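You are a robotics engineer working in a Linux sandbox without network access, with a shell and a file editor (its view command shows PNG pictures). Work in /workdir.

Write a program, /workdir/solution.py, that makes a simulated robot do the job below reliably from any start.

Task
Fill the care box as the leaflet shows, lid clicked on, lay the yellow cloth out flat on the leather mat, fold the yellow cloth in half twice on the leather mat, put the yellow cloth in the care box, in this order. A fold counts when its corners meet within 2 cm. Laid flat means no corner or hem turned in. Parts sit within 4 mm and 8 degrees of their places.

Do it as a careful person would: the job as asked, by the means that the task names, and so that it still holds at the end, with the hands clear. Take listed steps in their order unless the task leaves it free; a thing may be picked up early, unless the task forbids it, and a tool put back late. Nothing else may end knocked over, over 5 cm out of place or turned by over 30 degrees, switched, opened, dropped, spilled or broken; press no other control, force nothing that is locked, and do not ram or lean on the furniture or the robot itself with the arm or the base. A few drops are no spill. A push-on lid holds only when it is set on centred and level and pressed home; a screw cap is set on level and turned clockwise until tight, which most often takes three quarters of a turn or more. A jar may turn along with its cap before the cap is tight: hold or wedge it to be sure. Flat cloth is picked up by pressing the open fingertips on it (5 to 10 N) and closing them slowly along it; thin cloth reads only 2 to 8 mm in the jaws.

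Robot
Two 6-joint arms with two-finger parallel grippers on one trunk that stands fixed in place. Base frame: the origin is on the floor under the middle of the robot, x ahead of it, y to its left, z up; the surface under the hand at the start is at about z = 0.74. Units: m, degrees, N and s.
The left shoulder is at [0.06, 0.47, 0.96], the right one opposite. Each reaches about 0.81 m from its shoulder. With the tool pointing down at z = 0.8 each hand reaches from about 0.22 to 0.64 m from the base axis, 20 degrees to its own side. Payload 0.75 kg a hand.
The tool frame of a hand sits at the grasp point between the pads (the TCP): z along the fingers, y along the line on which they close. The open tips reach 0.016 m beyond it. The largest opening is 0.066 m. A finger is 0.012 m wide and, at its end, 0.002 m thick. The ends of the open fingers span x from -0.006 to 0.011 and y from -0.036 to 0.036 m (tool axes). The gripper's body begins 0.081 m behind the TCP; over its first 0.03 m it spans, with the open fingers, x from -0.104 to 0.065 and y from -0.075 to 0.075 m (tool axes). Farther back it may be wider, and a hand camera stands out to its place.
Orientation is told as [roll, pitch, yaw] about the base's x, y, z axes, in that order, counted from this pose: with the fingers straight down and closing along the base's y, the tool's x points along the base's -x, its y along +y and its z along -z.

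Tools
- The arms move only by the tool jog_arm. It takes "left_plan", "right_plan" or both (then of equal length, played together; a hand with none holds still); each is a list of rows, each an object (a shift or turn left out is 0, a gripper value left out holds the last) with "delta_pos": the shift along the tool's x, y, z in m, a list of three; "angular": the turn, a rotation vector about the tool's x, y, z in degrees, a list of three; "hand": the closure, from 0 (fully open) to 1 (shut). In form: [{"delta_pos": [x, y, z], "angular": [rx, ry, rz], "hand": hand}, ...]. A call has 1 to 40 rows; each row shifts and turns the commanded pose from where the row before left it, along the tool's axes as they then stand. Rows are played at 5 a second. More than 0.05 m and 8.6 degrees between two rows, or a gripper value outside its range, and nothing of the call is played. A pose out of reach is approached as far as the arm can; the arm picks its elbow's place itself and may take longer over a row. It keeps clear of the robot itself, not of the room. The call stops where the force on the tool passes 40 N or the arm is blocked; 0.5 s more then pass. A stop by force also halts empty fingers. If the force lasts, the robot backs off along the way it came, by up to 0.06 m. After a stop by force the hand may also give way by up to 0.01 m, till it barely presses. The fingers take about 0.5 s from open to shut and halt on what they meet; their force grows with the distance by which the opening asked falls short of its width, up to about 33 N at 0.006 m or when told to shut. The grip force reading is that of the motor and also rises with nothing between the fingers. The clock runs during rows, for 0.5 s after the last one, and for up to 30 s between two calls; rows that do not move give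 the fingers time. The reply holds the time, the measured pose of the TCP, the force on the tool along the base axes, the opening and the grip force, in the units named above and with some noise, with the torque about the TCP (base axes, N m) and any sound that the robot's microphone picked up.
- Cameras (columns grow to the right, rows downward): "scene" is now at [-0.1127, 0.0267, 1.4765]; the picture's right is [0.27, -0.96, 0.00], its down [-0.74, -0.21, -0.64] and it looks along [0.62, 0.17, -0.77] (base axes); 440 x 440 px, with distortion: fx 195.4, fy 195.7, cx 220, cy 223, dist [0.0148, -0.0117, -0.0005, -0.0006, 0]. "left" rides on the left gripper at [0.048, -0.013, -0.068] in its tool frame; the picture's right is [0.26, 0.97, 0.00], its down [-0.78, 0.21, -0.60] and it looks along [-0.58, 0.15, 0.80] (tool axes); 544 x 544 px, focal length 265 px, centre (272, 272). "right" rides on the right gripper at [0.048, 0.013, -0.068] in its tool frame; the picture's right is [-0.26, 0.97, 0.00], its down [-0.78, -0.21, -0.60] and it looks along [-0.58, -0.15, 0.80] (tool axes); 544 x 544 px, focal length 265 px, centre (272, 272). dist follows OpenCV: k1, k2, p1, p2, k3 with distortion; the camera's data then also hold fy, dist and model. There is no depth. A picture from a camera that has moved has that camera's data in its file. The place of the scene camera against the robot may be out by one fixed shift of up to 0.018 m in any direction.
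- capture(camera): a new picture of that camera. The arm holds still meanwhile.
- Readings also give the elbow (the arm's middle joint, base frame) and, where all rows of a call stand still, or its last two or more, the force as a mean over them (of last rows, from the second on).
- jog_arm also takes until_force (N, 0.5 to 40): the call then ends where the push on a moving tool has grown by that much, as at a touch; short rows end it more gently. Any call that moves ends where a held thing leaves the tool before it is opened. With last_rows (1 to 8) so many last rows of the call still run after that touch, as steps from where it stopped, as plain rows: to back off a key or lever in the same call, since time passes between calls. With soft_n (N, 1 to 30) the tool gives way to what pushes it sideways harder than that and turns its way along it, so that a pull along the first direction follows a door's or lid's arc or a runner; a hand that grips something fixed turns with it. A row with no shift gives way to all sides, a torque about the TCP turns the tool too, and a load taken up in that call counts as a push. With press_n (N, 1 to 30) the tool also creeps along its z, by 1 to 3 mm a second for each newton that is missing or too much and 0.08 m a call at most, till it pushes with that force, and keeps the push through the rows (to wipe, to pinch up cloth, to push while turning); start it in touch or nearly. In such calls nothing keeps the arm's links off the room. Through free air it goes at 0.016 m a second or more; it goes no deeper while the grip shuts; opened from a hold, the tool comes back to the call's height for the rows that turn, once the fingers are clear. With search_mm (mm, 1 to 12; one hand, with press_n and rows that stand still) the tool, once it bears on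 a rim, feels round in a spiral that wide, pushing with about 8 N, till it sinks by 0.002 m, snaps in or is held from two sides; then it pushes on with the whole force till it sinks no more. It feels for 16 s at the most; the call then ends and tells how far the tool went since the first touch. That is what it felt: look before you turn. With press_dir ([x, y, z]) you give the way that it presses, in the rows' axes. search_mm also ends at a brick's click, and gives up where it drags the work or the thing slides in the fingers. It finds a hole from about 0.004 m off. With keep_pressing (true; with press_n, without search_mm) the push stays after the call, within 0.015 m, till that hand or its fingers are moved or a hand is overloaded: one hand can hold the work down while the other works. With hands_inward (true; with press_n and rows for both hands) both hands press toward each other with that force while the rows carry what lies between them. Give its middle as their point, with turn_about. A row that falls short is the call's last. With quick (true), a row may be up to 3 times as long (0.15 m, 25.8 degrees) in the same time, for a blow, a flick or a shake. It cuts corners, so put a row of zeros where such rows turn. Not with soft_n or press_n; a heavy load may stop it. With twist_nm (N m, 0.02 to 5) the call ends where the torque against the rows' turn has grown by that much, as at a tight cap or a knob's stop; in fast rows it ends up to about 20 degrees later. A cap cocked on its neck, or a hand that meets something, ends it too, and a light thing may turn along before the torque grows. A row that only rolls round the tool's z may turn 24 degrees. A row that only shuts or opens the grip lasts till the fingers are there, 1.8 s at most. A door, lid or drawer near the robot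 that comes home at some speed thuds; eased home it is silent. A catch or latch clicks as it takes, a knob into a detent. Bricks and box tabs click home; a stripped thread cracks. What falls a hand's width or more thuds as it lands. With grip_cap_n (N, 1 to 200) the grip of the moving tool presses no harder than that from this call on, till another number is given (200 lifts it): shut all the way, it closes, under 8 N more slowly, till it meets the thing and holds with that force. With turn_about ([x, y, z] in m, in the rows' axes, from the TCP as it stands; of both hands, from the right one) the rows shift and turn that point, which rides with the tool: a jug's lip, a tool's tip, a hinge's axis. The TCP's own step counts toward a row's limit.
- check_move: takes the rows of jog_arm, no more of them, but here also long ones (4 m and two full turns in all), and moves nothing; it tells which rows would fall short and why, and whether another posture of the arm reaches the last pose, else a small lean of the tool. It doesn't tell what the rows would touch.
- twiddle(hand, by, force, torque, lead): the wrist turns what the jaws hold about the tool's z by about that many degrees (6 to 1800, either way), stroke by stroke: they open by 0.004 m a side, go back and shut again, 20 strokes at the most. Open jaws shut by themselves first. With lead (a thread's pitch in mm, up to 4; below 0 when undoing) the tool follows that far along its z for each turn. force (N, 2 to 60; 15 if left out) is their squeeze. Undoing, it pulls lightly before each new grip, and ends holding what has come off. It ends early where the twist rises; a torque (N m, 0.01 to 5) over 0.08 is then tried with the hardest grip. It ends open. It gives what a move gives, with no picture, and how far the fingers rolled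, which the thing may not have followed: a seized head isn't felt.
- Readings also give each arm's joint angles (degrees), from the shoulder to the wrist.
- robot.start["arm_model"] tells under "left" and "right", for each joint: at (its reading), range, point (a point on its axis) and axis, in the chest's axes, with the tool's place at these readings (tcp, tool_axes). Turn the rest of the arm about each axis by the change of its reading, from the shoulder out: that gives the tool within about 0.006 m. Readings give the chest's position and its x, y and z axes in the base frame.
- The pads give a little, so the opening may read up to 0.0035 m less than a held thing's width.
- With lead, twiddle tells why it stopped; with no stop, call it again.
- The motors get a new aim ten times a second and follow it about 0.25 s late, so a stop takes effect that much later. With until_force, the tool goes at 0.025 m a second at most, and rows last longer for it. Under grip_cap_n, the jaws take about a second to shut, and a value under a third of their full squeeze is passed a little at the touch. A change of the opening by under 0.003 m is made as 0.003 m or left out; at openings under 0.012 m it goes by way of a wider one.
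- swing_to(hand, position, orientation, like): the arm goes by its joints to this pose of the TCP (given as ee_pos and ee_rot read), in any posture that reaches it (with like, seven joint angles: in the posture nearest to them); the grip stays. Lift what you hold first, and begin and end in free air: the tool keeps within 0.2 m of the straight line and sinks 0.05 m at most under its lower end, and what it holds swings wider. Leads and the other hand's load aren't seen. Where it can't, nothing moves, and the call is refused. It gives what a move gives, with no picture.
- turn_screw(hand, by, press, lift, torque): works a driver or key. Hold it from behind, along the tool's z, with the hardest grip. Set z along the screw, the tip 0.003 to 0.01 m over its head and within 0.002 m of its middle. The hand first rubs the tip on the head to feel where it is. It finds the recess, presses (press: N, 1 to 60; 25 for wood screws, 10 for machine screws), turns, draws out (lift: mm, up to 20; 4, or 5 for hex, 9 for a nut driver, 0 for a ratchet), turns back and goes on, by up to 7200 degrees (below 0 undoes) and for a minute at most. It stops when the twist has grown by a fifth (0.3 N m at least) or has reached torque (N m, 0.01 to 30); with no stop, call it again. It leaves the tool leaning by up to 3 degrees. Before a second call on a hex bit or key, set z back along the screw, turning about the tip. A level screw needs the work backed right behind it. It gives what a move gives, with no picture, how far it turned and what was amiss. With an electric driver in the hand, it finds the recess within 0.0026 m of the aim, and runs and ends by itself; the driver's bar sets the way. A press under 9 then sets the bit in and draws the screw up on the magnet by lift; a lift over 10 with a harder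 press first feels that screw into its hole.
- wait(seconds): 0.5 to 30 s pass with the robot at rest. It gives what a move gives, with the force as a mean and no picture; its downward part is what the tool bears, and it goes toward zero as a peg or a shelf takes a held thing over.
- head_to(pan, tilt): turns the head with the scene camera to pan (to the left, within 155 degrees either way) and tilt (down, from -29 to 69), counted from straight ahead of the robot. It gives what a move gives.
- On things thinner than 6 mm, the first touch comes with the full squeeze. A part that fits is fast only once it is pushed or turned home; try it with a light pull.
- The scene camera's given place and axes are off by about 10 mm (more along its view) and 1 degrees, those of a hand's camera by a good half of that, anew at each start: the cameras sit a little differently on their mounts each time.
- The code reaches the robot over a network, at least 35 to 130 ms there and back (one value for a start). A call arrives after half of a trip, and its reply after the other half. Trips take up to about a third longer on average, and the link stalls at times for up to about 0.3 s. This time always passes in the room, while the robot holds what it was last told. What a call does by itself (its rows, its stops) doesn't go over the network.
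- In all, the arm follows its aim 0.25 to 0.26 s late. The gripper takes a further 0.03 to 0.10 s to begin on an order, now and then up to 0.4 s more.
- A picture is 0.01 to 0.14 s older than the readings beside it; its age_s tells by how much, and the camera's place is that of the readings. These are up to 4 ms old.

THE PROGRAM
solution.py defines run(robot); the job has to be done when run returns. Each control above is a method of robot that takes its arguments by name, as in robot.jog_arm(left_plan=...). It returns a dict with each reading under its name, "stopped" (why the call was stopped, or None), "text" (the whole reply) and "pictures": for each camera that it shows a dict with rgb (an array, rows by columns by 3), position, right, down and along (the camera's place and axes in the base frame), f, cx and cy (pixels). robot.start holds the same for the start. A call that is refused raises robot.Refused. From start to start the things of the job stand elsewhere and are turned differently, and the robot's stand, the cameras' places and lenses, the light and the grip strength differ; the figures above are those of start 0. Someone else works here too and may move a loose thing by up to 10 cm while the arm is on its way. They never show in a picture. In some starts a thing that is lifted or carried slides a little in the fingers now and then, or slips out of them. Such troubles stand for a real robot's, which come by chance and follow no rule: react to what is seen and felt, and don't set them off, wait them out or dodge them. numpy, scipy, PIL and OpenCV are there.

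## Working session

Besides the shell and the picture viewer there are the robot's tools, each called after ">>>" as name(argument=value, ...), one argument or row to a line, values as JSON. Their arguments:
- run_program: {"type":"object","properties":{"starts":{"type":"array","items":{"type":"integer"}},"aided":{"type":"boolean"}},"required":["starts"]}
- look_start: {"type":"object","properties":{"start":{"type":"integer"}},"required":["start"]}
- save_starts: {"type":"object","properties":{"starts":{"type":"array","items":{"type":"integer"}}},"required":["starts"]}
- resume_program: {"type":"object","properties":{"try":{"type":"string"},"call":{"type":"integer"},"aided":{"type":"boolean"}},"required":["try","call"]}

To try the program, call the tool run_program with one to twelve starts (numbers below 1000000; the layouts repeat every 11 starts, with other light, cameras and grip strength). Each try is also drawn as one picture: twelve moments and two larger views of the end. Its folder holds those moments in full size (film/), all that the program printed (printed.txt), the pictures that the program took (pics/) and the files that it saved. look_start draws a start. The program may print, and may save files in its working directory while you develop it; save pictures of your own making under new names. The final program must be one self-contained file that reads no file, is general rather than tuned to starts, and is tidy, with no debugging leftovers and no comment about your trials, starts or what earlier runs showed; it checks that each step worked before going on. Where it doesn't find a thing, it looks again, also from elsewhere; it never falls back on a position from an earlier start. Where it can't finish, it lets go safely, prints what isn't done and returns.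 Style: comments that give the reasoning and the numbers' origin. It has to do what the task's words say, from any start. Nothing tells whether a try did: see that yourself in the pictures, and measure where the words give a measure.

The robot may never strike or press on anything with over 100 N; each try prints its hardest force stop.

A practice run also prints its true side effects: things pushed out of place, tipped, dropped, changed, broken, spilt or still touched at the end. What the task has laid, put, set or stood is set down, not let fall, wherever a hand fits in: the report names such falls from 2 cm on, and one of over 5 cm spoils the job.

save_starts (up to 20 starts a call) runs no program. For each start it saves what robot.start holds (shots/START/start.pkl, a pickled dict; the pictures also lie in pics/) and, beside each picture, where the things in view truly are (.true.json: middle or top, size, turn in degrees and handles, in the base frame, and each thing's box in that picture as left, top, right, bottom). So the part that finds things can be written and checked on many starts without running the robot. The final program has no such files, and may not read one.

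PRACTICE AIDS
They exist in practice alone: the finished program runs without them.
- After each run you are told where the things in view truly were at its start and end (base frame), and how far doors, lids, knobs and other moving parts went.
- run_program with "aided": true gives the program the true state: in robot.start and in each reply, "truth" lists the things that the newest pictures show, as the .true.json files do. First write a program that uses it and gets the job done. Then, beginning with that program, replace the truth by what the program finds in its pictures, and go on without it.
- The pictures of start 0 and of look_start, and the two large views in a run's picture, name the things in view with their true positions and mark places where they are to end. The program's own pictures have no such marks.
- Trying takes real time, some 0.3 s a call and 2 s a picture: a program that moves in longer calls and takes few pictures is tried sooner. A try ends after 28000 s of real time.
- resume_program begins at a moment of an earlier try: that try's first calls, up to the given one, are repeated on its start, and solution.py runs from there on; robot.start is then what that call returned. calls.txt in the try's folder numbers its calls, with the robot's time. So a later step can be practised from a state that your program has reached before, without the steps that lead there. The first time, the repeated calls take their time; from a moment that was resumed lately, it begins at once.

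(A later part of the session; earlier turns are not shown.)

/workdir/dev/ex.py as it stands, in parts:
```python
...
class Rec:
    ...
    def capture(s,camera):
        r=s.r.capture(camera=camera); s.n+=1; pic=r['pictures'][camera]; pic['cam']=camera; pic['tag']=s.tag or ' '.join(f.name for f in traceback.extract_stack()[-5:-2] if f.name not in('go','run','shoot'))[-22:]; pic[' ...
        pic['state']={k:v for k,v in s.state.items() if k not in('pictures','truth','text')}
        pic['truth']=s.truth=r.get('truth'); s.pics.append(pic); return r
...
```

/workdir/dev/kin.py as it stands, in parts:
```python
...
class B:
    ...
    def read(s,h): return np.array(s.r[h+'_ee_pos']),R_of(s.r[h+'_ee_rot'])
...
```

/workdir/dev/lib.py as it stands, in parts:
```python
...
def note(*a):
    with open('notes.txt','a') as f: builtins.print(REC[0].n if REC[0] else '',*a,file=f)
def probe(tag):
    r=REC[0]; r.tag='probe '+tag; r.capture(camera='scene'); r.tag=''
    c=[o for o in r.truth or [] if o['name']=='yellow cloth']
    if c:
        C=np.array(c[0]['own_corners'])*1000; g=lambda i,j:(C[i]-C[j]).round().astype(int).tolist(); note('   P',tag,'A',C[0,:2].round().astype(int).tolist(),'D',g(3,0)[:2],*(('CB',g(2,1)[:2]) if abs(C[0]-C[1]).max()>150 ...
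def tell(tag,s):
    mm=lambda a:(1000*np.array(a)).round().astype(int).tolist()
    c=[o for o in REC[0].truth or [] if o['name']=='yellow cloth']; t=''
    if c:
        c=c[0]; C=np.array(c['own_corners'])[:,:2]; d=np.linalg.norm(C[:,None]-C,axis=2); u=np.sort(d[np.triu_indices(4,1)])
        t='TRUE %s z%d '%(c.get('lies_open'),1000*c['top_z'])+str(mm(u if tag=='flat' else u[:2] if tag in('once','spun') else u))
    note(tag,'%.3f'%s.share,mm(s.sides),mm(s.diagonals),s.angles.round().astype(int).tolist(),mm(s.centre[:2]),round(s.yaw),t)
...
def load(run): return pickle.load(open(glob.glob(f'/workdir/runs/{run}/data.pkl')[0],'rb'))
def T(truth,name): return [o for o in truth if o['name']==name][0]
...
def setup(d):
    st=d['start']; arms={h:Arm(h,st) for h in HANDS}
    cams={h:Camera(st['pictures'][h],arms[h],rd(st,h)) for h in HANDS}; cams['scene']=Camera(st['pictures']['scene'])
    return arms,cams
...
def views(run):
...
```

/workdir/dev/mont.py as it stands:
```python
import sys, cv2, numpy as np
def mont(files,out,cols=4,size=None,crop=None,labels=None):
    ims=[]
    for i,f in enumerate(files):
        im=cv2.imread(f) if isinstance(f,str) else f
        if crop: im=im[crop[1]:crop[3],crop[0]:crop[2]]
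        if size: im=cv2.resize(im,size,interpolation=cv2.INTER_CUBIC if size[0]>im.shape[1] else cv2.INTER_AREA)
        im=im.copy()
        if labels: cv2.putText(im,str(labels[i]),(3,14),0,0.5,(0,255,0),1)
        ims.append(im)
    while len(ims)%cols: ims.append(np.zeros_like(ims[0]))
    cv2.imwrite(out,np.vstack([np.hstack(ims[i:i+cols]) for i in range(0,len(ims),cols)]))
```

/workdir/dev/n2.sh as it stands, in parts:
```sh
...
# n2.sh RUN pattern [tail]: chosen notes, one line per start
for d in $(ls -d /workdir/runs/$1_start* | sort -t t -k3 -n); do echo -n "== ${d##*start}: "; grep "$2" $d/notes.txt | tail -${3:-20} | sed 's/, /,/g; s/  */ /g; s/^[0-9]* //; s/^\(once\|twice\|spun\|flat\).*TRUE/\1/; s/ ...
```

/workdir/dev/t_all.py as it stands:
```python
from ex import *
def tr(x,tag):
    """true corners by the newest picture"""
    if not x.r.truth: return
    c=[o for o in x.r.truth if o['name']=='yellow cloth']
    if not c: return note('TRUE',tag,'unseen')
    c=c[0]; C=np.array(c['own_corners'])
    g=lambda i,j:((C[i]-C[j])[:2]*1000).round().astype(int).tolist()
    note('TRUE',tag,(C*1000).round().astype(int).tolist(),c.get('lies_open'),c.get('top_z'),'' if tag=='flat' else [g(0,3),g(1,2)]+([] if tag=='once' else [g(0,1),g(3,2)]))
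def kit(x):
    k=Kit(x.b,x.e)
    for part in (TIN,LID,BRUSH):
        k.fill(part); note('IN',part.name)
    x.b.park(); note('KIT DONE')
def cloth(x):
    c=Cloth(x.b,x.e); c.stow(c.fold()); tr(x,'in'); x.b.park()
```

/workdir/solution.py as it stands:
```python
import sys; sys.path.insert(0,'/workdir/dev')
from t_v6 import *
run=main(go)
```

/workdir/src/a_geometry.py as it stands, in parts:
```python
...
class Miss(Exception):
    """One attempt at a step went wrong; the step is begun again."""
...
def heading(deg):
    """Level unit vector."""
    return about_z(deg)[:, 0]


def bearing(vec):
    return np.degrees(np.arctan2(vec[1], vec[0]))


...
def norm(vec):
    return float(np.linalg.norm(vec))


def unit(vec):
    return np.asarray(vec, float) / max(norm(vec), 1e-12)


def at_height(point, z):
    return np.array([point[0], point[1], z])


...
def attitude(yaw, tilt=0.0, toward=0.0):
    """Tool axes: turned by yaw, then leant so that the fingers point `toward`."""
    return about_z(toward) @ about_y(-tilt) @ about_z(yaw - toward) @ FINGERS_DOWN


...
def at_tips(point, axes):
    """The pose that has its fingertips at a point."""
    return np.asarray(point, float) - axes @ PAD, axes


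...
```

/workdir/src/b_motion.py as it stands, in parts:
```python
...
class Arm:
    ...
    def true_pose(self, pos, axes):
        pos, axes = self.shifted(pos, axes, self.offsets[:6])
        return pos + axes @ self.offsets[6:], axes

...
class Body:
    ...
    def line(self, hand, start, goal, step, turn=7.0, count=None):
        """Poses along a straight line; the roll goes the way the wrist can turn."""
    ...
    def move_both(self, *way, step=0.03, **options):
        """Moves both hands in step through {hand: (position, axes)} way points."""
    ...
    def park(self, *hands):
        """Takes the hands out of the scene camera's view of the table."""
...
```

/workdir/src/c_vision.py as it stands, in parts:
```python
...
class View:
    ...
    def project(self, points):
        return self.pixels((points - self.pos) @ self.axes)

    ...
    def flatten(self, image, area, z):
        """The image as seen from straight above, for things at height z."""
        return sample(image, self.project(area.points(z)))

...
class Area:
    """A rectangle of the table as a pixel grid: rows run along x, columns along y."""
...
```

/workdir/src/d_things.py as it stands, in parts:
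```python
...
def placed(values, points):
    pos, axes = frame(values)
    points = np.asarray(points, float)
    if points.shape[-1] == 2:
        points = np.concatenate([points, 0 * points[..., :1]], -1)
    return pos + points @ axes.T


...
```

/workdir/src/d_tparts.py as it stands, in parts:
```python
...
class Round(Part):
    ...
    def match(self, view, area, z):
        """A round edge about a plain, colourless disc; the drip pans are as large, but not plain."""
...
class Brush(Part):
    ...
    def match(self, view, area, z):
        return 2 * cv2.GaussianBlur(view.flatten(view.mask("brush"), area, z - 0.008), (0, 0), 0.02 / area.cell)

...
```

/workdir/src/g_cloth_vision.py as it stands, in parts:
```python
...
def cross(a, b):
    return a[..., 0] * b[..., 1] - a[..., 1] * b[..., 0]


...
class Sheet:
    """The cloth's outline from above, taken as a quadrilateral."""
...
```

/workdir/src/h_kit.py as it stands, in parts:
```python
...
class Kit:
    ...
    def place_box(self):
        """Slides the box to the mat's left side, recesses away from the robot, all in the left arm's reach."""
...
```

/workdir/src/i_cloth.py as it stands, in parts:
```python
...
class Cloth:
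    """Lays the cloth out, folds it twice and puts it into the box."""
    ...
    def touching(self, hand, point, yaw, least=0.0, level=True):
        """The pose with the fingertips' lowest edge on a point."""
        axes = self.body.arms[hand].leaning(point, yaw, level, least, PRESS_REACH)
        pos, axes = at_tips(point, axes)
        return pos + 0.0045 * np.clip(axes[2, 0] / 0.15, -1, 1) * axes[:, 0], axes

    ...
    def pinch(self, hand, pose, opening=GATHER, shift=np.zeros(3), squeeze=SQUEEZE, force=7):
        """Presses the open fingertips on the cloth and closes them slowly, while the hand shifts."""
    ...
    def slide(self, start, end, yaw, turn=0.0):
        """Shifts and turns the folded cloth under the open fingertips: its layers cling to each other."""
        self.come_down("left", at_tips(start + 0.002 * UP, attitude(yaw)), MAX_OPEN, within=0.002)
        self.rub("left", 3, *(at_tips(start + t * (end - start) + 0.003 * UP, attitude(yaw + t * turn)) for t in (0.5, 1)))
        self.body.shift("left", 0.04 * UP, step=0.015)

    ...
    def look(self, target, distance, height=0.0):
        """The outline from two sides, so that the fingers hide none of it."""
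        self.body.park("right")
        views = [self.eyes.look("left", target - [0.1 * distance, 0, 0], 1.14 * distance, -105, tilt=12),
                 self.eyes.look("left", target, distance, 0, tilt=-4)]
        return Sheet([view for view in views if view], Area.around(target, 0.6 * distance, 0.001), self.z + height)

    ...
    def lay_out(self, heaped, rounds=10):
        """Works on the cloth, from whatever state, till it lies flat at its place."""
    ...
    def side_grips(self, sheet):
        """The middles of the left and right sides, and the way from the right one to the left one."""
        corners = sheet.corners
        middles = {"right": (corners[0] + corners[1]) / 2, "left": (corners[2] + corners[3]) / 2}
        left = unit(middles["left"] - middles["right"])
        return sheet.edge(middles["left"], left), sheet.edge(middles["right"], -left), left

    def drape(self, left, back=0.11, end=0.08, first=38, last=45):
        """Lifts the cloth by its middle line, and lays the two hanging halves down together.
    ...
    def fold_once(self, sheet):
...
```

View /workdir/dev/m.png

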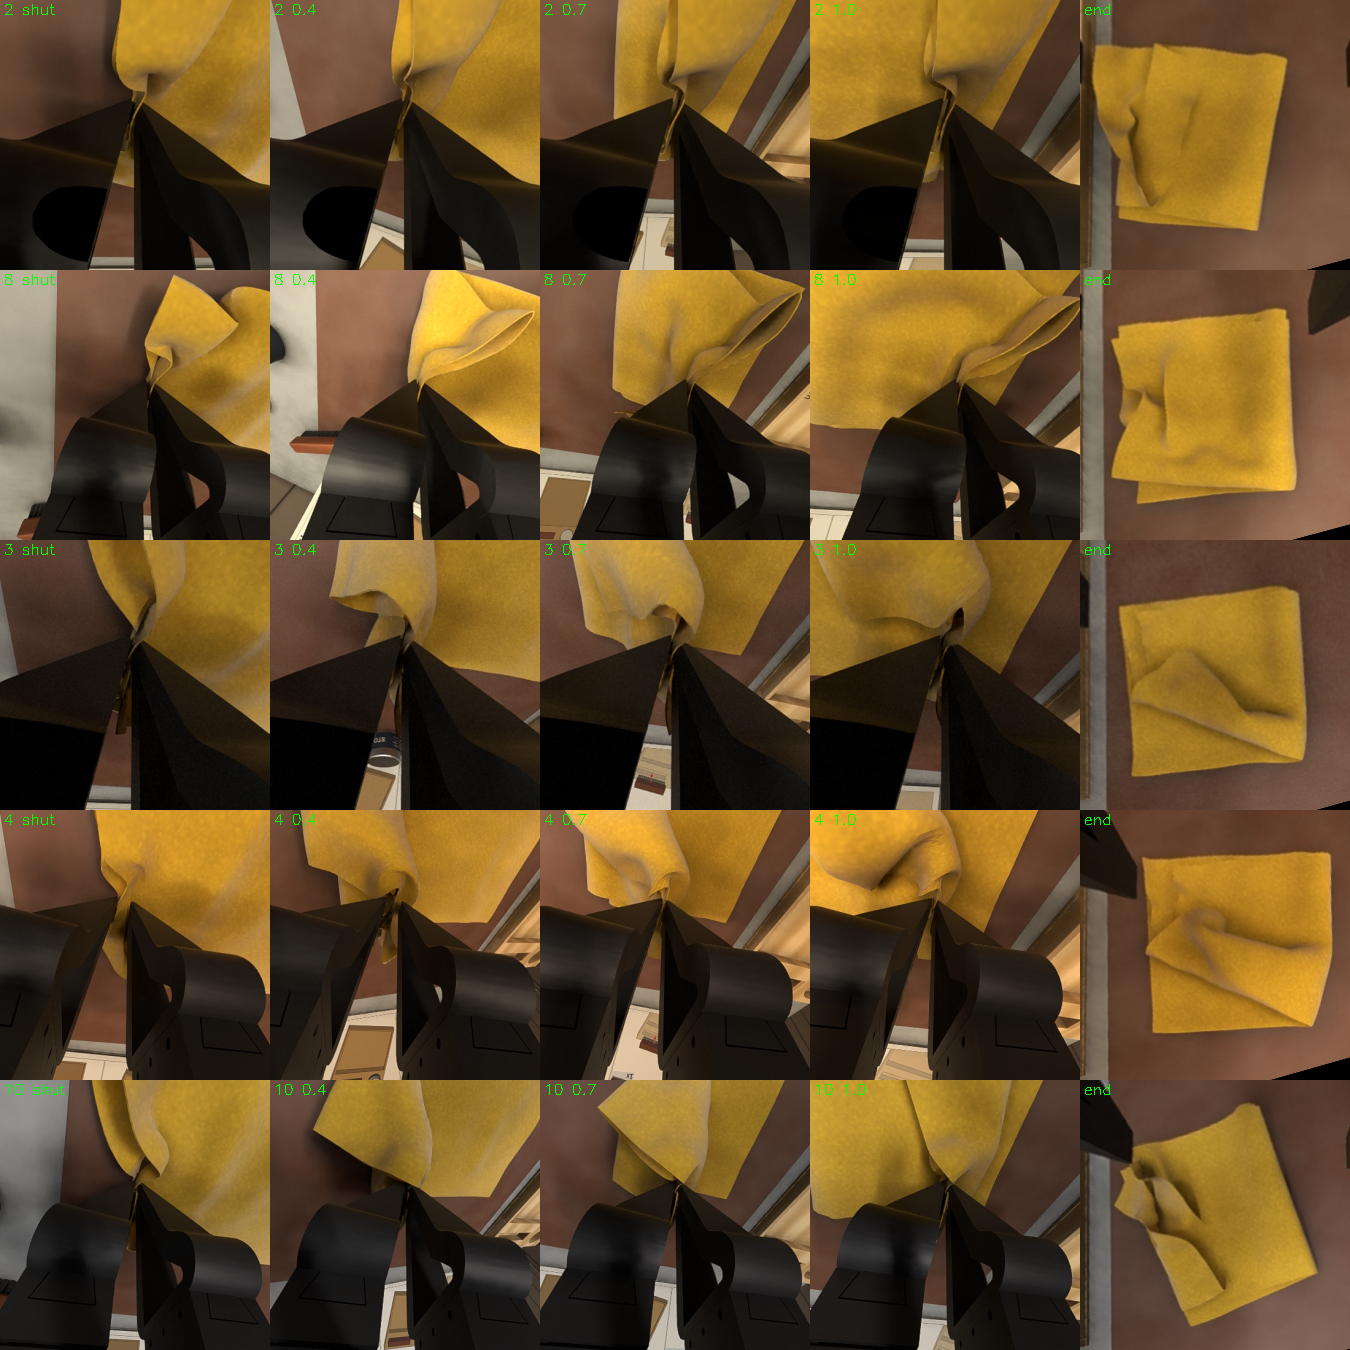

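```bash
cd /workdir; cat dev/t_v5.py; cat > dev/f1.py <<'E'
"""true pinch places of fold 1 against its result"""
import sys,re; sys.path.insert(0,'/workdir/dev')
from lib import *
out=[]
for r in [q for a in sys.argv[1].split(',') for q in sorted(glob.glob(f'/workdir/runs/{a}_*'))]:
    try: L=open(r+'/notes.txt').read().split('\n')
    except: continue
    on=[k for k,l in enumerate(L) if re.match(r'\d+ once ',l)]
    if not on: continue
    k=on[0]; n1=int(L[k].split()[0]); n0=[int(l.split()[0]) for l in L[:k] if re.match(r'\d+ flat ',l)]
    if not n0: continue
    n0=n0[-1]; name=r.split('/')[-1]; d=load(name); start=int(name.split('start')[1]); m=d['cal']['mat']; arms,_=setup(d)
    for h in HANDS: arms[h].offsets=d['cal']['off'][h]
    def C(n):
        p=[p for p in d['pics'] if p['n']<=n and p['truth'] and any(o['name']=='yellow cloth' for o in p['truth'])][-1]; t=T(p['truth'],'yellow cloth')
        return np.array([placed(m,np.array(c)-[0.455,0.195+0.05*(start%11==8),0.742]) for c in t['own_corners']]),t['top_z']
    F,_=C(n0); O,z=C(n1); ah=unit(F[0]+F[1]-F[2]-F[3]); lf=np.cross(UP,ah); res=[]
    for h,(i,j) in (('left',(0,3)),('right',(1,2))):
        ls=[l for l in d['log'] if l['h']==h and n0<l['n']<n1 and 'press_n' in l['o']]
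        for l in (ls[0],ls[-1]):
            p,A=arms[h].true_pose(*l['read']); q=p+A@PAD-(F[i]+F[j])/2; res+=[q@ah]
        res+=[q@lf]
    g=lambda i,j:[(O[i]-O[j])@ah,(O[i]-O[j])@lf]
    out.append((res[4],name,(1000*np.array(res)).round(1),(1000*np.array(g(3,0)+g(2,1))).round().astype(int),round(1000*z),round(1000*norm(F[1]-F[2]))))
for o in sorted(out,key=lambda o:o[0]): print(o[1].replace('start',''),o[2][:3],o[2][3:],o[3],o[4],o[5])
E
python3 dev/f1.py 108,109,110,112,115,117 | sed 's/  */ /g'
```

```text
from t_all import *
def snap(x,tag,h='left'):
    x.r.tag='snap '+tag; x.r.capture(camera=h); x.r.tag=''
def fold2(x,c,s,ins=0.008,leans=(24,33),w=0.06,force=14,first='left',wr=None,fr=None):
    b=c.body
    place=at_height([c.middle[0],c.middle[1]-0.055],s.centre[2])
    c.slide(s.centre,place,s.yaw,64-s.yaw)
    s=c.look(place,0.36,0.001); tell('spun',s); probe('spun')
    L,R,left=c.side_grips(s)
    for h in sorted(HANDS,key=lambda h:h!=first):
        if h=='left': ok=c.pinch(h,c.touching(h,L-ins*left,bearing(-left),leans[0]),w,squeeze=200,force=force)
        else: ok=c.pinch(h,c.touching(h,R+0.008*left,bearing(left),leans[1]),wr or w,squeeze=200,force=fr or force)
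        if not ok: raise Miss(h)
    snap(x,'shut')
    carry=c.carry; k=[0]
    def spy(*a,**o):
        carry(*a,**o); probe(('up','down')[k[0]]); k[0]+=1
    c.carry=spy; c.drape(left); c.carry=carry
    s=c.look(s.centre,0.28,0.004); tell('twice',s); probe('end')
def go(x):
    c=Cloth(x.b,x.e); i=[1,2,3,4,5,7,9,10,8,15].index(START)
    Kit(x.b,x.e).place_box()
    s=c.lay_out(True,1)
    Sheet.is_rectangle=lambda *a:True
    s=c.fold_once(s)
    J=dict(first=HANDS[i%2],force=(14,22)[i//2%2],ins=(0.008,0.016)[i//4%2]); note(J)
    fold2(x,c,s,**J)
108_3 [ 2. 2.5 -11. ] [ 3.1 2.6 25. ] [-4 -5 0 -8] 756 284
110_10 [ 0.4 -0. -10.9] [ 2.3 3.5 19.6] [ -6 -13 -5 -13] 768 284
108_2 [ 2.5 3.6 -7.7] [ 2.3 3.6 28.5] [ -2 -20 -9 -12] 756 284
110_5 [ 0.9 2.9 -10.6] [ 4.1 3.8 25.5] [ -2 -11 -3 -16] 767 285
110_3 [ 1.6 2.2 -7.5] [ 3.7 3.8 25.4] [-9 -9 -4 -9] 769 285
115_10 [ -2.2 -0.7 -11.2] [ 4.8 4.2 25. ] [ 2 -20 -10 -18] 767 285
108_1 [ 3.4 5.8 -13.2] [ 4.4 4.3 23.1] [ -9 -8 0 -10] 756 284
110_7 [ 1.6 1.7 -8.5] [ 3.7 4.6 24.4] [ -3 -17 -8 -16] 769 284
109_2 [ 1.3 1.4 -10. ] [ 3.5 5.6 23.5] [ -1 -7 -1 -10] 753 288
110_8 [ 5.4 5.7 -8.7] [ 4.5 5.7 24. ] [ -3 -15 -11 -16] 759 284
110_2 [ 1.2 3.8 -12.2] [ 4.4 5.9 25.7] [ -1 -22 -14 -23] 760 282
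110_6 [ 1. 1.9 -7.6] [ 3.5 6.2 21.9] [ 4 -24 -15 -20] 769 284
117_10 [ -4. -3.6 -13.6] [ 7.5 6.2 26.5] [ -4 -9 2 -10] 753 286
115_7 [ -2.9 3.9 -10.7] [ 8.7 6.4 24.4] [ -1 -12 0 -13] 756 282
112_15 [ -0.3 2.3 -11.2] [ 8. 6.4 23.3] [ -5 -10 0 -12] 757 285
109_5 [ 4.3 6.5 -13.8] [ 5.2 6.4 21.2] [ -5 -8 7 -11] 755 283
110_1 [ 2.3 2.1 -8.6] [ 6.8 6.6 26.1] [-9 -7 1 -9] 759 284
110_9 [ 2.8 3.5 -12. ] [ 5.8 6.6 28.7] [ 0 -9 1 -12] 754 282
112_10 [ 0.2 2.2 -12.9] [ 6.4 6.7 24.1] [ 0 -18 -4 -17] 768 285
115_5 [ -0.5 1.1 -10.6] [ 8.2 6.9 28.9] [ -3 -11 3 -12] 752 281
115_2 [ -3.8 -2.7 -10.4] [ 6.5 6.9 25. ] [ -2 -10 0 -12] 757 286
117_1 [ -2.2 2.8 -10.5] [ 7. 7.1 27.5] [-4 7 32 0] 757 285
117_2 [-1.2 0.6 -9.7] [ 6.8 7.4 23. ] [ -3 -8 1 -12] 755 286
117_8 [ -1.5 -1.8 -10.4] [ 8.6 7.7 24.5] [-11 -10 -4 -11] 761 289
112_5 [ 2. 4.5 -13.4] [ 7.1 7.7 22.2] [ -4 -8 4 -10] 754 283
115_1 [-2.9 -3.1 -8.3] [ 7.1 7.7 23. ] [-10 -9 -1 -8] 758 285
112_2 [ -1.4 -1.2 -11.3] [ 6.4 8. 23. ] [ -3 -10 -1 -13] 758 286
112_9 [ 1.2 2.3 -10.5] [ 8.5 8.2 26.9] [ -5 -7 1 -10] 755 283
117_4 [ -0.8 -0.8 -13.1] [ 7.4 8.4 22.5] [ -6 -11 -1 -11] 757 287
117_3 [ -2.2 -1.6 -12. ] [ 9.1 8.7 24. ] [-5 -8 1 -6] 756 285
112_8 [ 1. 2.8 -14.5] [ 9.1 8.7 23.3] [-3 -4 3 -7] 756 283
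112_7 [-3.1 -1.9 -9.8] [ 8.2 8.8 21.6] [ 0 -12 -1 -14] 759 283
109_4 [ 1.9 1.5 -9.3] [ 6. 9.1 24.1] [ -2 -12 11 -12] 758 283
112_3 [ -1.2 0.5 -11.5] [ 8.8 9.2 26.4] [ -6 -8 3 -10] 757 284
109_3 [ 1.9 3.3 -12.2] [ 6.9 9.5 24.9] [-8 -6 -1 -7] 757 283
115_9 [ -0.5 1.8 -10. ] [10.1 9.6 26.9] [ -5 -10 1 -11] 753 282
117_6 [ 0.4 1. -13.4] [ 8.8 9.7 19.8] [-3 0 21 -2] 763 287
108_8 [ 1.4 2.7 -9.1] [ 4.4 9.9 31.9] [ -5 -6 31 -22] 770 280
112_1 [ 0.3 1.5 -11. ] [ 8.8 10.3 23.3] [-10 -9 -2 -10] 757 285
109_1 [ 4. 7.1 -12.9] [ 5. 10.7 28.6] [ -7 -7 1 -10] 754 284
112_4 [ -2. -2.1 -14.3] [ 9.7 11. 22.7] [ -8 -8 3 -11] 755 285
117_0 [ -2. -2.2 -11.8] [ 9.5 11.1 23.7] [-7 3 29 4] 761 287
117_7 [ -2.1 -1.9 -11.3] [ 9.4 12.8 28.5] [-4 0 30 2] 764 288
```

```bash
cd /workdir; ls -d runs/113* runs/114*; for r in 113 114 115; do for d in runs/${r}_*; do echo -n "${d##*/}: "; sed -n '/spun/,$p' $d/notes.txt | grep -v 'File\|^    \|Traceback\|^$' | sed 's/^[0-9]* *//; s/, /,/g; s/  */ /g; s/^spun.*TRUE/spun/; s/^twice.*TRUE/twice/; s/width 0.0*/w/; s/pinch \(.\)[a-z]* \[[^]]*\]/\1/; s/P \([a-z]*\) A \[[^]]*\]/\1/' | cut -c1-75 | tr '\n' '|'; echo; done; done
```

```text
runs/113_start1
runs/113_start10
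runs/113_start2
runs/113_start3
runs/113_start4
runs/113_start5
runs/113_start7
runs/113_start9
runs/114_start10
113_start1: spun 0.51 z759 [7,34]|spun D [-6,-3] CB [5,34] 759|l 22|w22|r 33|w18|up D [7,7] B [34,1,4] C [42,17,-5] 918|SHORT [('left',[467.0,169.0,865.0],[348.0,193.0,772.0]),('right',[444.0,45.|lib.Miss: the cloth slipped|
113_start10: spun 0.51 z757 [11,13]|spun D [12,-6] CB [11,-2] 757|l 22|w98|r 33|w26|up D [-31,-55] B [30,11,23] C [25,-29,-22] 916|SHORT [('left',[463.0,169.0,860.0],[353.0,191.0,773.0]),('right',[438.0,46.|lib.Miss: the cloth slipped|
113_start2: spun 0.51 z759 [6,32]|spun D [-2,-6] CB [0,32] 759|l 22|w26|r 33|w114|up D [3,-6] B [19,-2,3] C [31,18,2] 913|down D [7,-7] B [13,-6,1] C [19,14,0] 779|SHORT [('right',[246.0,-472.0,892.0],[330.0,-420.0,1080.0])]|SHORT [('left',[320.0,204.0,884.0],[373.0,186.0,976.0])]|SHORT [('left',[319.0,205.0,884.0],[418.0,86.0,951.0])]|twice 0.28 z764 [6,10,14,21,24,25]|end D [7,-7] B [13,-6,2] C [20,14,0] 764|
113_start3: spun 0.52 z757 [6,36]|spun D [-6,-1] CB [6,35] 757|l 22|w23|r 33|w23|up D [7,7] B [45,-12,20] C [66,17,26] 911|SHORT [('left',[468.0,168.0,865.0],[352.0,193.0,773.0]),('right',[438.0,49.|lib.Miss: the cloth slipped|
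113_start4: spun 0.51 z764 [6,27]|spun D [-2,-6] CB [2,27] 764|l 22|w16|r 33|w27|up D [-46,-65] B [21,-17,1] C [34,-65,-33] 920|SHORT [('left',[484.0,178.0,866.0],[359.0,186.0,774.0]),('right',[460.0,50.|lib.Miss: the cloth slipped|
113_start5: spun 0.5 z767 [5,29]|spun D [-3,-4] CB [3,29] 767|l 22|w32|r 33|w29|up D [4,-6] B [18,-20,3] C [24,0,-6] 918|SHORT [('left',[486.0,175.0,870.0],[352.0,180.0,773.0]),('right',[468.0,48.|lib.Miss: the cloth slipped|
113_start7: spun 0.51 z757 [6,34]|spun D [-3,-5] CB [3,34] 757|l 22|w2|r 33|w2|up D [5,-5] B [25,-26,11] C [30,10,11] 914|SHORT [('left',[469.0,161.0,858.0],[363.0,179.0,774.0]),('right',[447.0,45.|lib.Miss: the cloth slipped|
113_start9: spun 0.51 z757 [8,32]|spun D [-3,-7] CB [6,31] 757|l 22|w|lib.Miss: left|
114_start10: 
115_start1: spun 0.51 z757 [8,13]|spun D [1,-13] CB [6,-6] 757|l 24|w94|SHORT [('right',[386.0,78.0,829.0],[388.0,81.0,773.0])]|lib.Miss: the hand's way was blocked|
115_start10: spun 0.51 z767 [19,22]|spun D [17,-8] CB [10,-20] 767|r 33|w22|l 24|w84|up D [-15,-16] B [-4,-30,20] C [-5,-26,-7] 919|SHORT [('left',[481.0,169.0,845.0],[400.0,222.0,773.0]),('right',[410.0,90.|lib.Miss: the cloth slipped|
115_start2: spun 0.51 z756 [9,13]|spun D [7,-6] CB [11,-7] 756|r 33|w29|l 24|STOP 139 in row 5 (left hand): the held thing left the tool|w11|up D [-39,-41] B [39,-15,15] C [-13,-56,-15] 936|SHORT [('left',[507.0,172.0,860.0],[404.0,228.0,773.0]),('right',[428.0,84.|lib.Miss: the cloth slipped|
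115_start3: 
115_start4: 
115_start5: spun 0.52 z751 [10,12]|spun D [8,-6] CB [12,-3] 751|l 24|w101|r 33|w29|up D [-24,-32] B [33,-7,25] C [7,-74,-19] 914|SHORT [('left',[467.0,180.0,850.0],[389.0,227.0,774.0]),('right',[414.0,86.|lib.Miss: the cloth slipped|
115_start7: spun 0.51 z755 [12,13]|spun D [10,-6] CB [12,-5] 755|r 33|w22|l 24|w27|up D [-8,-9] B [8,-19,15] C [-2,-22,-13] 910|SHORT [('left',[491.0,181.0,844.0],[401.0,223.0,774.0]),('right',[414.0,83.|lib.Miss: the cloth slipped|
115_start9: spun 0.51 z752 [10,11]|spun D [6,-8] CB [10,-5] 752|l 24|w95|r 33|w71|up D [10,4] B [44,15,29] C [39,9,1] 910|SHORT [('left',[483.0,173.0,847.0],[397.0,225.0,774.0]),('right',[410.0,89.|lib.Miss: the cloth slipped|
```

```bash
cd /workdir; cat > dev/t_w2.py <<'E'
from t_all import *
def go(x):
    c=Cloth(x.b,x.e); b=x.b
    def chk(tag,ways):
        keep=copy.deepcopy((b.command,b.aim,b.trim,b.lead,b.angles))
        poses,last={h:[] for h in HANDS},dict(b.aim)
        for goal in ways:
            n=max(len(b.line(h,last[h],goal[h],0.03)) for h in HANDS)
            for h in HANDS: poses[h]+=b.line(h,last[h],goal[h],0.03,count=n)
            last=goal
        rows={h+'_plan':b.rows(h,poses[h]) for h in HANDS}
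        r=x.r.r.check_move(**rows); b.command,b.aim,b.trim,b.lead,b.angles=keep
        note(tag,len(poses['left']),r['text'][:330].replace('\n',' / '))
    def both(mid,brg,d,z,lean,outs,flip=(0,0)):
        left=heading(brg); near=np.cross(UP,left); turn=rot(np.radians(lean)*np.cross(UP,near)); g={}
        for h,s,o,f in zip(HANDS,(1,-1),outs,flip):
            R=turn@attitude(bearing(-s*left)+180*f,o,bearing(-s*left)); g[h]=at_tips(at_height(mid,z)+s*d/2*left,R)
        return g
    b.park()
    b.move_both(both([0.43,0.13],64,0.3,0.95,0,(30,35)),both([0.43,0.13],64,0.125,0.92,0,(30,35))); note(b.short)
    for brg in (64,90):
      for outs in ((24,33),(35,40),(45,45)):
        near=np.cross(UP,heading(brg)); m=np.array([0.43,0.13,0])
        chk((brg,outs),[both(m,brg,0.125,0.91,0,outs),both(m-0.08*near,brg,0.125,0.9,38,outs),both(m+0.08*near,brg,0.125,0.8,45,outs)])
E
sed -i 's/t_v6/t_w2/' solution.py
```

```text
(no output)
```

>>> resume_program(
  try="112_start9",
  call=116,
  aided=true,
)

```text
start 9: the program ran to its end; ended at 214 s after 8 calls; force stops 0; side effects: none; picture: runs/118_start9/film.png
truly, at the start (base frame, m): care box middle [0.414, 0.419, 0.753], turned 177.0 degrees; polish tin middle [0.59, -0.036, 0.759], turned -91.0 degrees; polish brush middle [0.645, -0.203, 0.757], turned -90.0 degrees; polish tin lid middle [0.522, -0.143, 0.745], turned 49.0 degrees; yellow cloth middle [0.389, -0.132, 0.758], its own corners [[0.358, -0.022, 0.741], [0.364, -0.124, 0.741], [0.49, -0.229, 0.741], [0.319, -0.151, 0.741]], 24% lying open; leather mat top [0.455, 0.195, 0.742], turned -90.0 degrees; care box top [0.416, 0.456, 0.746], turned 177.0 degrees; long candle arm middle [0.31, -0.595, 0.769], turned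 -90.0 degrees; candlestick foot middle [0.49, -0.595, 0.819], turned -90.0 degrees; care kit leaflet middle [0.771, 0.144, 0.873], turned -89.0 degrees; drip pan middle [0.41, -0.355, 0.745], turned -90.0 degrees; drip pan middle [0.315, -0.355, 0.745], turned -90.0 degrees
truly, at the end (base frame, m): care box middle [0.443, 0.502, 0.751], turned -90.0 degrees; polish tin middle [0.59, -0.036, 0.759], turned -91.0 degrees; polish tin lid middle [0.522, -0.143, 0.745], turned 49.0 degrees; yellow cloth middle [0.415, 0.18, 0.744], its own corners [[0.486, 0.329, 0.749], [0.475, 0.038, 0.744], [0.476, 0.028, 0.743], [0.481, 0.322, 0.744]], 51% lying open; leather mat top [0.455, 0.195, 0.742], turned -90.0 degrees; care box top [0.406, 0.501, 0.745], turned -90.0 degrees; care kit leaflet middle [0.771, 0.144, 0.873], turned -89.0 degrees; drip pan middle [0.41, -0.26, 0.745], turned -90.0 degrees; drip pan middle [0.315, -0.26, 0.745], turned -90.0 degrees; drip pan middle [0.5, -0.307, 0.745], turned -90.0 degrees
```

```bash
cd /workdir; cat runs/118*/notes.txt | cut -c1-420
```

```text
2 False
2 (64, (24, 33)) 14 left hand would fall short: row 11, 12, 13, 14 (row 11: joint 6 at its end (1 is at the shoulder); short by 0.021 m and 1.0 degrees; another posture of the arm reaches the last pose)
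2 (64, (35, 40)) 14 left hand would fall short: row 10, 11, 12, 13, 14 (row 10: joint 6 at its end (1 is at the shoulder); short by 0.005 m and 1.0 degrees; another posture of the arm reaches the last pose)
2 (64, (45, 45)) 15 left hand would fall short: row 11, 12, 13, 14, 15 (row 11: joint 6 at its end (1 is at the shoulder); short by 0.011 m and 1.0 degrees; another posture of the arm reaches the last pose)
2 (90, (24, 33)) 18 every row is in reach
2 (90, (35, 40)) 18 left hand would fall short: row 13, 14, 15, 16, 17, 18 (row 13: joint 6 at its end (1 is at the shoulder); short by 0.016 m and 1.0 degrees; another posture of the arm reaches the last pose)
2 (90, (45, 45)) 17 left hand would fall short: row 12, 13, 14, 15, 16, 17 (row 12: joint 6 at its end (1 is at the shoulder); short by 0.03 m and 1.0 degrees; another posture of the arm reaches the last pose) / right hand would fall short: row 13, 14, 15, 16, 17 (row 13: joint 6 at its end (1 is at the shoulder); short by 0.009 m and 1.0 degrees; an
```

```bash
cd /workdir; cat > dev/t_v7.py <<'E'
from t_all import *
def snap(x,tag,h='left'):
    x.r.tag='snap '+tag; x.r.capture(camera=h); x.r.tag=''
def fold2(x,c,s,ins=(0.011,0.008),leans=(24,33),tw=(0,0),first=30,last=38,turn=90,y=-0.06):
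    b=c.body
    place=at_height([c.middle[0],c.middle[1]+y],s.centre[2])
    c.slide(s.centre,place,s.yaw-45,turn-s.yaw)
    s=c.look(place,0.36,0.001); tell('spun',s); probe('spun')
    L,R,left=c.side_grips(s); ahead=np.cross(left,UP)
    if not c.pinch('left',c.touching('left',L-ins[0]*left+tw[0]*ahead,bearing(-left),leans[0])): raise Miss('left')
    if not c.pinch('right',c.touching('right',R+ins[1]*left+tw[1]*ahead,bearing(left),leans[1])): raise Miss('right')
    snap(x,'shut')
    carry=c.carry; k=[0]
    def spy(*a,**o):
        carry(*a,**o); probe(('up','down')[k[0]]); k[0]+=1
    c.carry=spy; c.drape(left,first=first,last=last); c.carry=carry
    s=c.look(s.centre,0.28,0.004); tell('twice',s); probe('end')
def go(x):
    c=Cloth(x.b,x.e); Sheet.is_rectangle=lambda *a:True
    if x.r.start['time']==0:
        Kit(x.b,x.e).place_box()
        s=c.fold_once(c.lay_out(True,1))
    else: s=c.look(c.middle,0.34,0.001); tell('once',s)
    fold2(x,c,s)
E
sed -i 's/t_w2/t_v7/' solution.py
cat > dev/n3.sh <<'E'
#!/bin/bash
for d in $(ls -d /workdir/runs/$1_start* | sort -t t -k3 -n); do echo -n "${d##*start}: "; sed -n "/${2:-once}/,\$p" $d/notes.txt | grep -v 'File\|^    \|Traceback\|^$\|P spun\|left the tool' | sed 's/^[0-9]* *//; s/, /,/g; s/  */ /g; s/^\(spun\|once\|twice\|flat\).*TRUE [0-9.]*/\1/; s/width 0.0*/w/; s/pinch \(.\)[a-z]* \[[^]]*\]/\1/; s/P \([a-z]*\) A \[[^]]*\]/\1/' | cut -c1-75 | tr '\n' '|'; echo; done
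E
chmod +x dev/n3.sh
```

```text
(no output)
```

>>> resume_program(
  try="112_start9",
  call=116,
  aided=true,
)

```text
start 9: the program ran to its end; ended at 266 s after 36 calls; force stops 0; side effects: care cloth is still touched; picture: runs/119_start9/film.png
truly, at the start (base frame, m): care box middle [0.414, 0.419, 0.753], turned 177.0 degrees; polish tin middle [0.59, -0.036, 0.759], turned -91.0 degrees; polish brush middle [0.645, -0.203, 0.757], turned -90.0 degrees; polish tin lid middle [0.522, -0.143, 0.745], turned 49.0 degrees; yellow cloth middle [0.389, -0.132, 0.758], its own corners [[0.358, -0.022, 0.741], [0.364, -0.124, 0.741], [0.49, -0.229, 0.741], [0.319, -0.151, 0.741]], 24% lying open; leather mat top [0.455, 0.195, 0.742], turned -90.0 degrees; care box top [0.416, 0.456, 0.746], turned 177.0 degrees; long candle arm middle [0.31, -0.595, 0.769], turned -90.0 degrees; candlestick foot middle [0.49, -0.595, 0.819], turned -90.0 degrees; care kit leaflet middle [0.771, 0.144, 0.873], turned -89.0 degrees; drip pan middle [0.41, -0.355, 0.745], turned -90.0 degrees; drip pan middle [0.315, -0.355, 0.745], turned -90.0 degrees
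truly, at the end (base frame, m): care box middle [0.443, 0.502, 0.751], turned -90.0 degrees; polish tin middle [0.59, -0.036, 0.759], turned -91.0 degrees; polish brush middle [0.645, -0.203, 0.757], turned -90.0 degrees; polish tin lid middle [0.522, -0.143, 0.745], turned 49.0 degrees; yellow cloth middle [0.433, 0.146, 0.747], its own corners [[0.337, 0.256, 0.747], [0.54, 0.202, 0.743], [0.576, 0.193, 0.743], [0.327, 0.237, 0.745]], 45% lying open; leather mat top [0.455, 0.195, 0.742], turned -90.0 degrees; care box top [0.406, 0.501, 0.745], turned -90.0 degrees; drip pan middle [0.41, -0.26, 0.745], turned -90.0 degrees; care kit leaflet middle [0.771, 0.144, 0.873], turned -89.0 degrees; drip pan middle [0.315, -0.26, 0.745], turned -90.0 degrees; drip pan middle [0.5, -0.307, 0.745], turned -90.0 degrees; short candle arm middle [0.585, -0.32, 0.767], turned -90.0 degrees; drip pan middle [0.41, -0.355, 0.745], turned -90.0 degrees; drip pan middle [0.315, -0.355, 0.745], turned -90.0 degrees
Miss('right')
```

>>> resume_program(
  try="112_start4",
  call=113,
  aided=true,
)

```text
start 4: the program ran to its end; ended at 257 s after 38 calls; force stops 0; side effects: care cloth is still touched; picture: runs/120_start4/film.png
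truly, at the start (base frame, m): care box middle [0.489, 0.428, 0.752], turned -101.0 degrees; polish tin middle [0.465, -0.044, 0.759], turned -2.0 degrees; polish brush middle [0.68, -0.155, 0.757], turned -9.0 degrees; polish tin lid middle [0.568, -0.142, 0.745], turned 91.0 degrees; yellow cloth middle [0.389, -0.132, 0.758], its own corners [[0.358, -0.022, 0.741], [0.364, -0.124, 0.741], [0.49, -0.229, 0.741], [0.319, -0.151, 0.741]], 24% lying open; leather mat top [0.455, 0.195, 0.742], turned -90.0 degrees; care box top [0.453, 0.435, 0.746], turned -101.0 degrees; long candle arm middle [0.31, -0.595, 0.769], turned -90.0 degrees; candlestick foot middle [0.49, -0.595, 0.819], turned -90.0 degrees
truly, at the end (base frame, m): care box middle [0.442, 0.503, 0.751], turned -90.0 degrees; polish tin middle [0.465, -0.044, 0.759], turned -2.0 degrees; polish brush middle [0.68, -0.155, 0.757], turned -9.0 degrees; polish tin lid middle [0.568, -0.142, 0.745], turned 91.0 degrees; yellow cloth middle [0.474, 0.136, 0.773], its own corners [[0.518, 0.206, 0.743], [0.532, 0.194, 0.744], [0.562, 0.185, 0.743], [0.525, 0.197, 0.743]], 20% lying open; leather mat top [0.455, 0.195, 0.742], turned -90.0 degrees; care box top [0.405, 0.503, 0.745], turned -90.0 degrees; drip pan middle [0.41, -0.26, 0.745], turned -90.0 degrees; care kit leaflet middle [0.796, 0.173, 0.873], turned -96.0 degrees; drip pan middle [0.315, -0.26, 0.745], turned -90.0 degrees; short candle arm middle [0.585, -0.32, 0.767], turned -90.0 degrees; drip pan middle [0.41, -0.355, 0.745], turned -90.0 degrees; drip pan middle [0.315, -0.355, 0.745], turned -90.0 degrees
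Miss('the cloth slipped')
```

```bash
cd /workdir; dev/n3.sh 119; dev/n3.sh 120; cat > dev/sq.py <<'E'
"""stages of the tent: sq.py RUN,RUN"""
import sys; sys.path.insert(0,'/workdir/dev')
from lib import *
ims=[];lab=[];N=260
for r in [q for a in sys.argv[1].split(',') for q in sorted(glob.glob(f'/workdir/runs/{a}'+('' if '_' in a else '_*')))]:
    r=r.split('/')[-1]; d,V=views(r); s=int(r.split('start')[1]); dy=0.05*(s%11==8); tags=[p['tag'] for p in d['pics']]
    if 'probe end' not in tags: continue
    def top(i,box):
        v=V(i); A=Area((box[0],box[1]+dy),(box[0]+box[2],box[1]+box[2]+dy),box[2]/N); return cv2.resize(np.clip(v.flatten(v.rgb,A,0.745),0,255).astype(np.uint8)[::-1,::-1,::-1].copy(),(N,N))
    def scene(t):
        i=tags.index(t); c=V(i).project(np.array([[0.43,0.13+dy,0.8]]))[0].astype(int); return cv2.resize(np.ascontiguousarray(d['pics'][i]['rgb'][c[1]-50:c[1]+50,c[0]-50:c[0]+50,::-1]),(N,N),interpolation=cv2.INTER_CUBIC)
    row=[top(tags.index('probe spun')-1,(0.25,-0.05,0.36)),cv2.resize(np.ascontiguousarray(d['pics'][tags.index('snap shut')]['rgb'][...,::-1]),(N,N),interpolation=cv2.INTER_AREA),scene('probe up'),scene('probe down'),top(tags.index('probe end')-1,(0.3,0.0,0.24))]
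    if len(sys.argv)>2: row=[row[k] for k in eval(sys.argv[2])]
    ims+=row; lab+=[r.replace('start','')]+['']*(len(row)-1)
mont(ims,'/workdir/dev/m.png',cols=int(sys.argv[3]) if len(sys.argv)>3 else 5,size=(N,N),labels=lab)
E
python3 dev/sq.py 119,120
```

```text
9: once z755 [9,10]|spun z753 [9,11]|l 24|w24|r 33|w|lib.Miss: right|
4: once z755 [11,11]|spun z754 [10,11]|l 24|w23|r 33|w23|up D [2,-8] B [14,-18,8] C [15,-20,-26] 916|SHORT [('left',[446.0,189.0,839.0],[366.0,197.0,776.0]),('right',[437.0,67.|lib.Miss: the cloth slipped|Traceback (most recent call last):
  File "/workdir/dev/sq.py", line 15, in <module>
    mont(ims,'/workdir/dev/m.png',cols=int(sys.argv[3]) if len(sys.argv)>3 else 5,size=(N,N),labels=lab)
    ~~~~^^^^^^^^^^^^^^^^^^^^^^^^^^^^^^^^^^^^^^^^^^^^^^^^^^^^^^^^^^^^^^^^^^^^^^^^^^^^^^^^^^^^^^^^^^^^^^^^
  File "/workdir/dev/mont.py", line 12, in mont
    cv2.imwrite(out,np.vstack([np.hstack(ims[i:i+cols]) for i in range(0,len(ims),cols)]))
                    ~~~~~~~~~^^^^^^^^^^^^^^^^^^^^^^^^^^^^^^^^^^^^^^^^^^^^^^^^^^^^^^^^^^^^
    return _nx.concatenate(arrs, 0, dtype=dtype, casting=casting)
           ~~~~~~~~~~~~~~~^^^^^^^^^^^^^^^^^^^^^^^^^^^^^^^^^^^^^^^
ValueError: need at least one array to concatenate
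```

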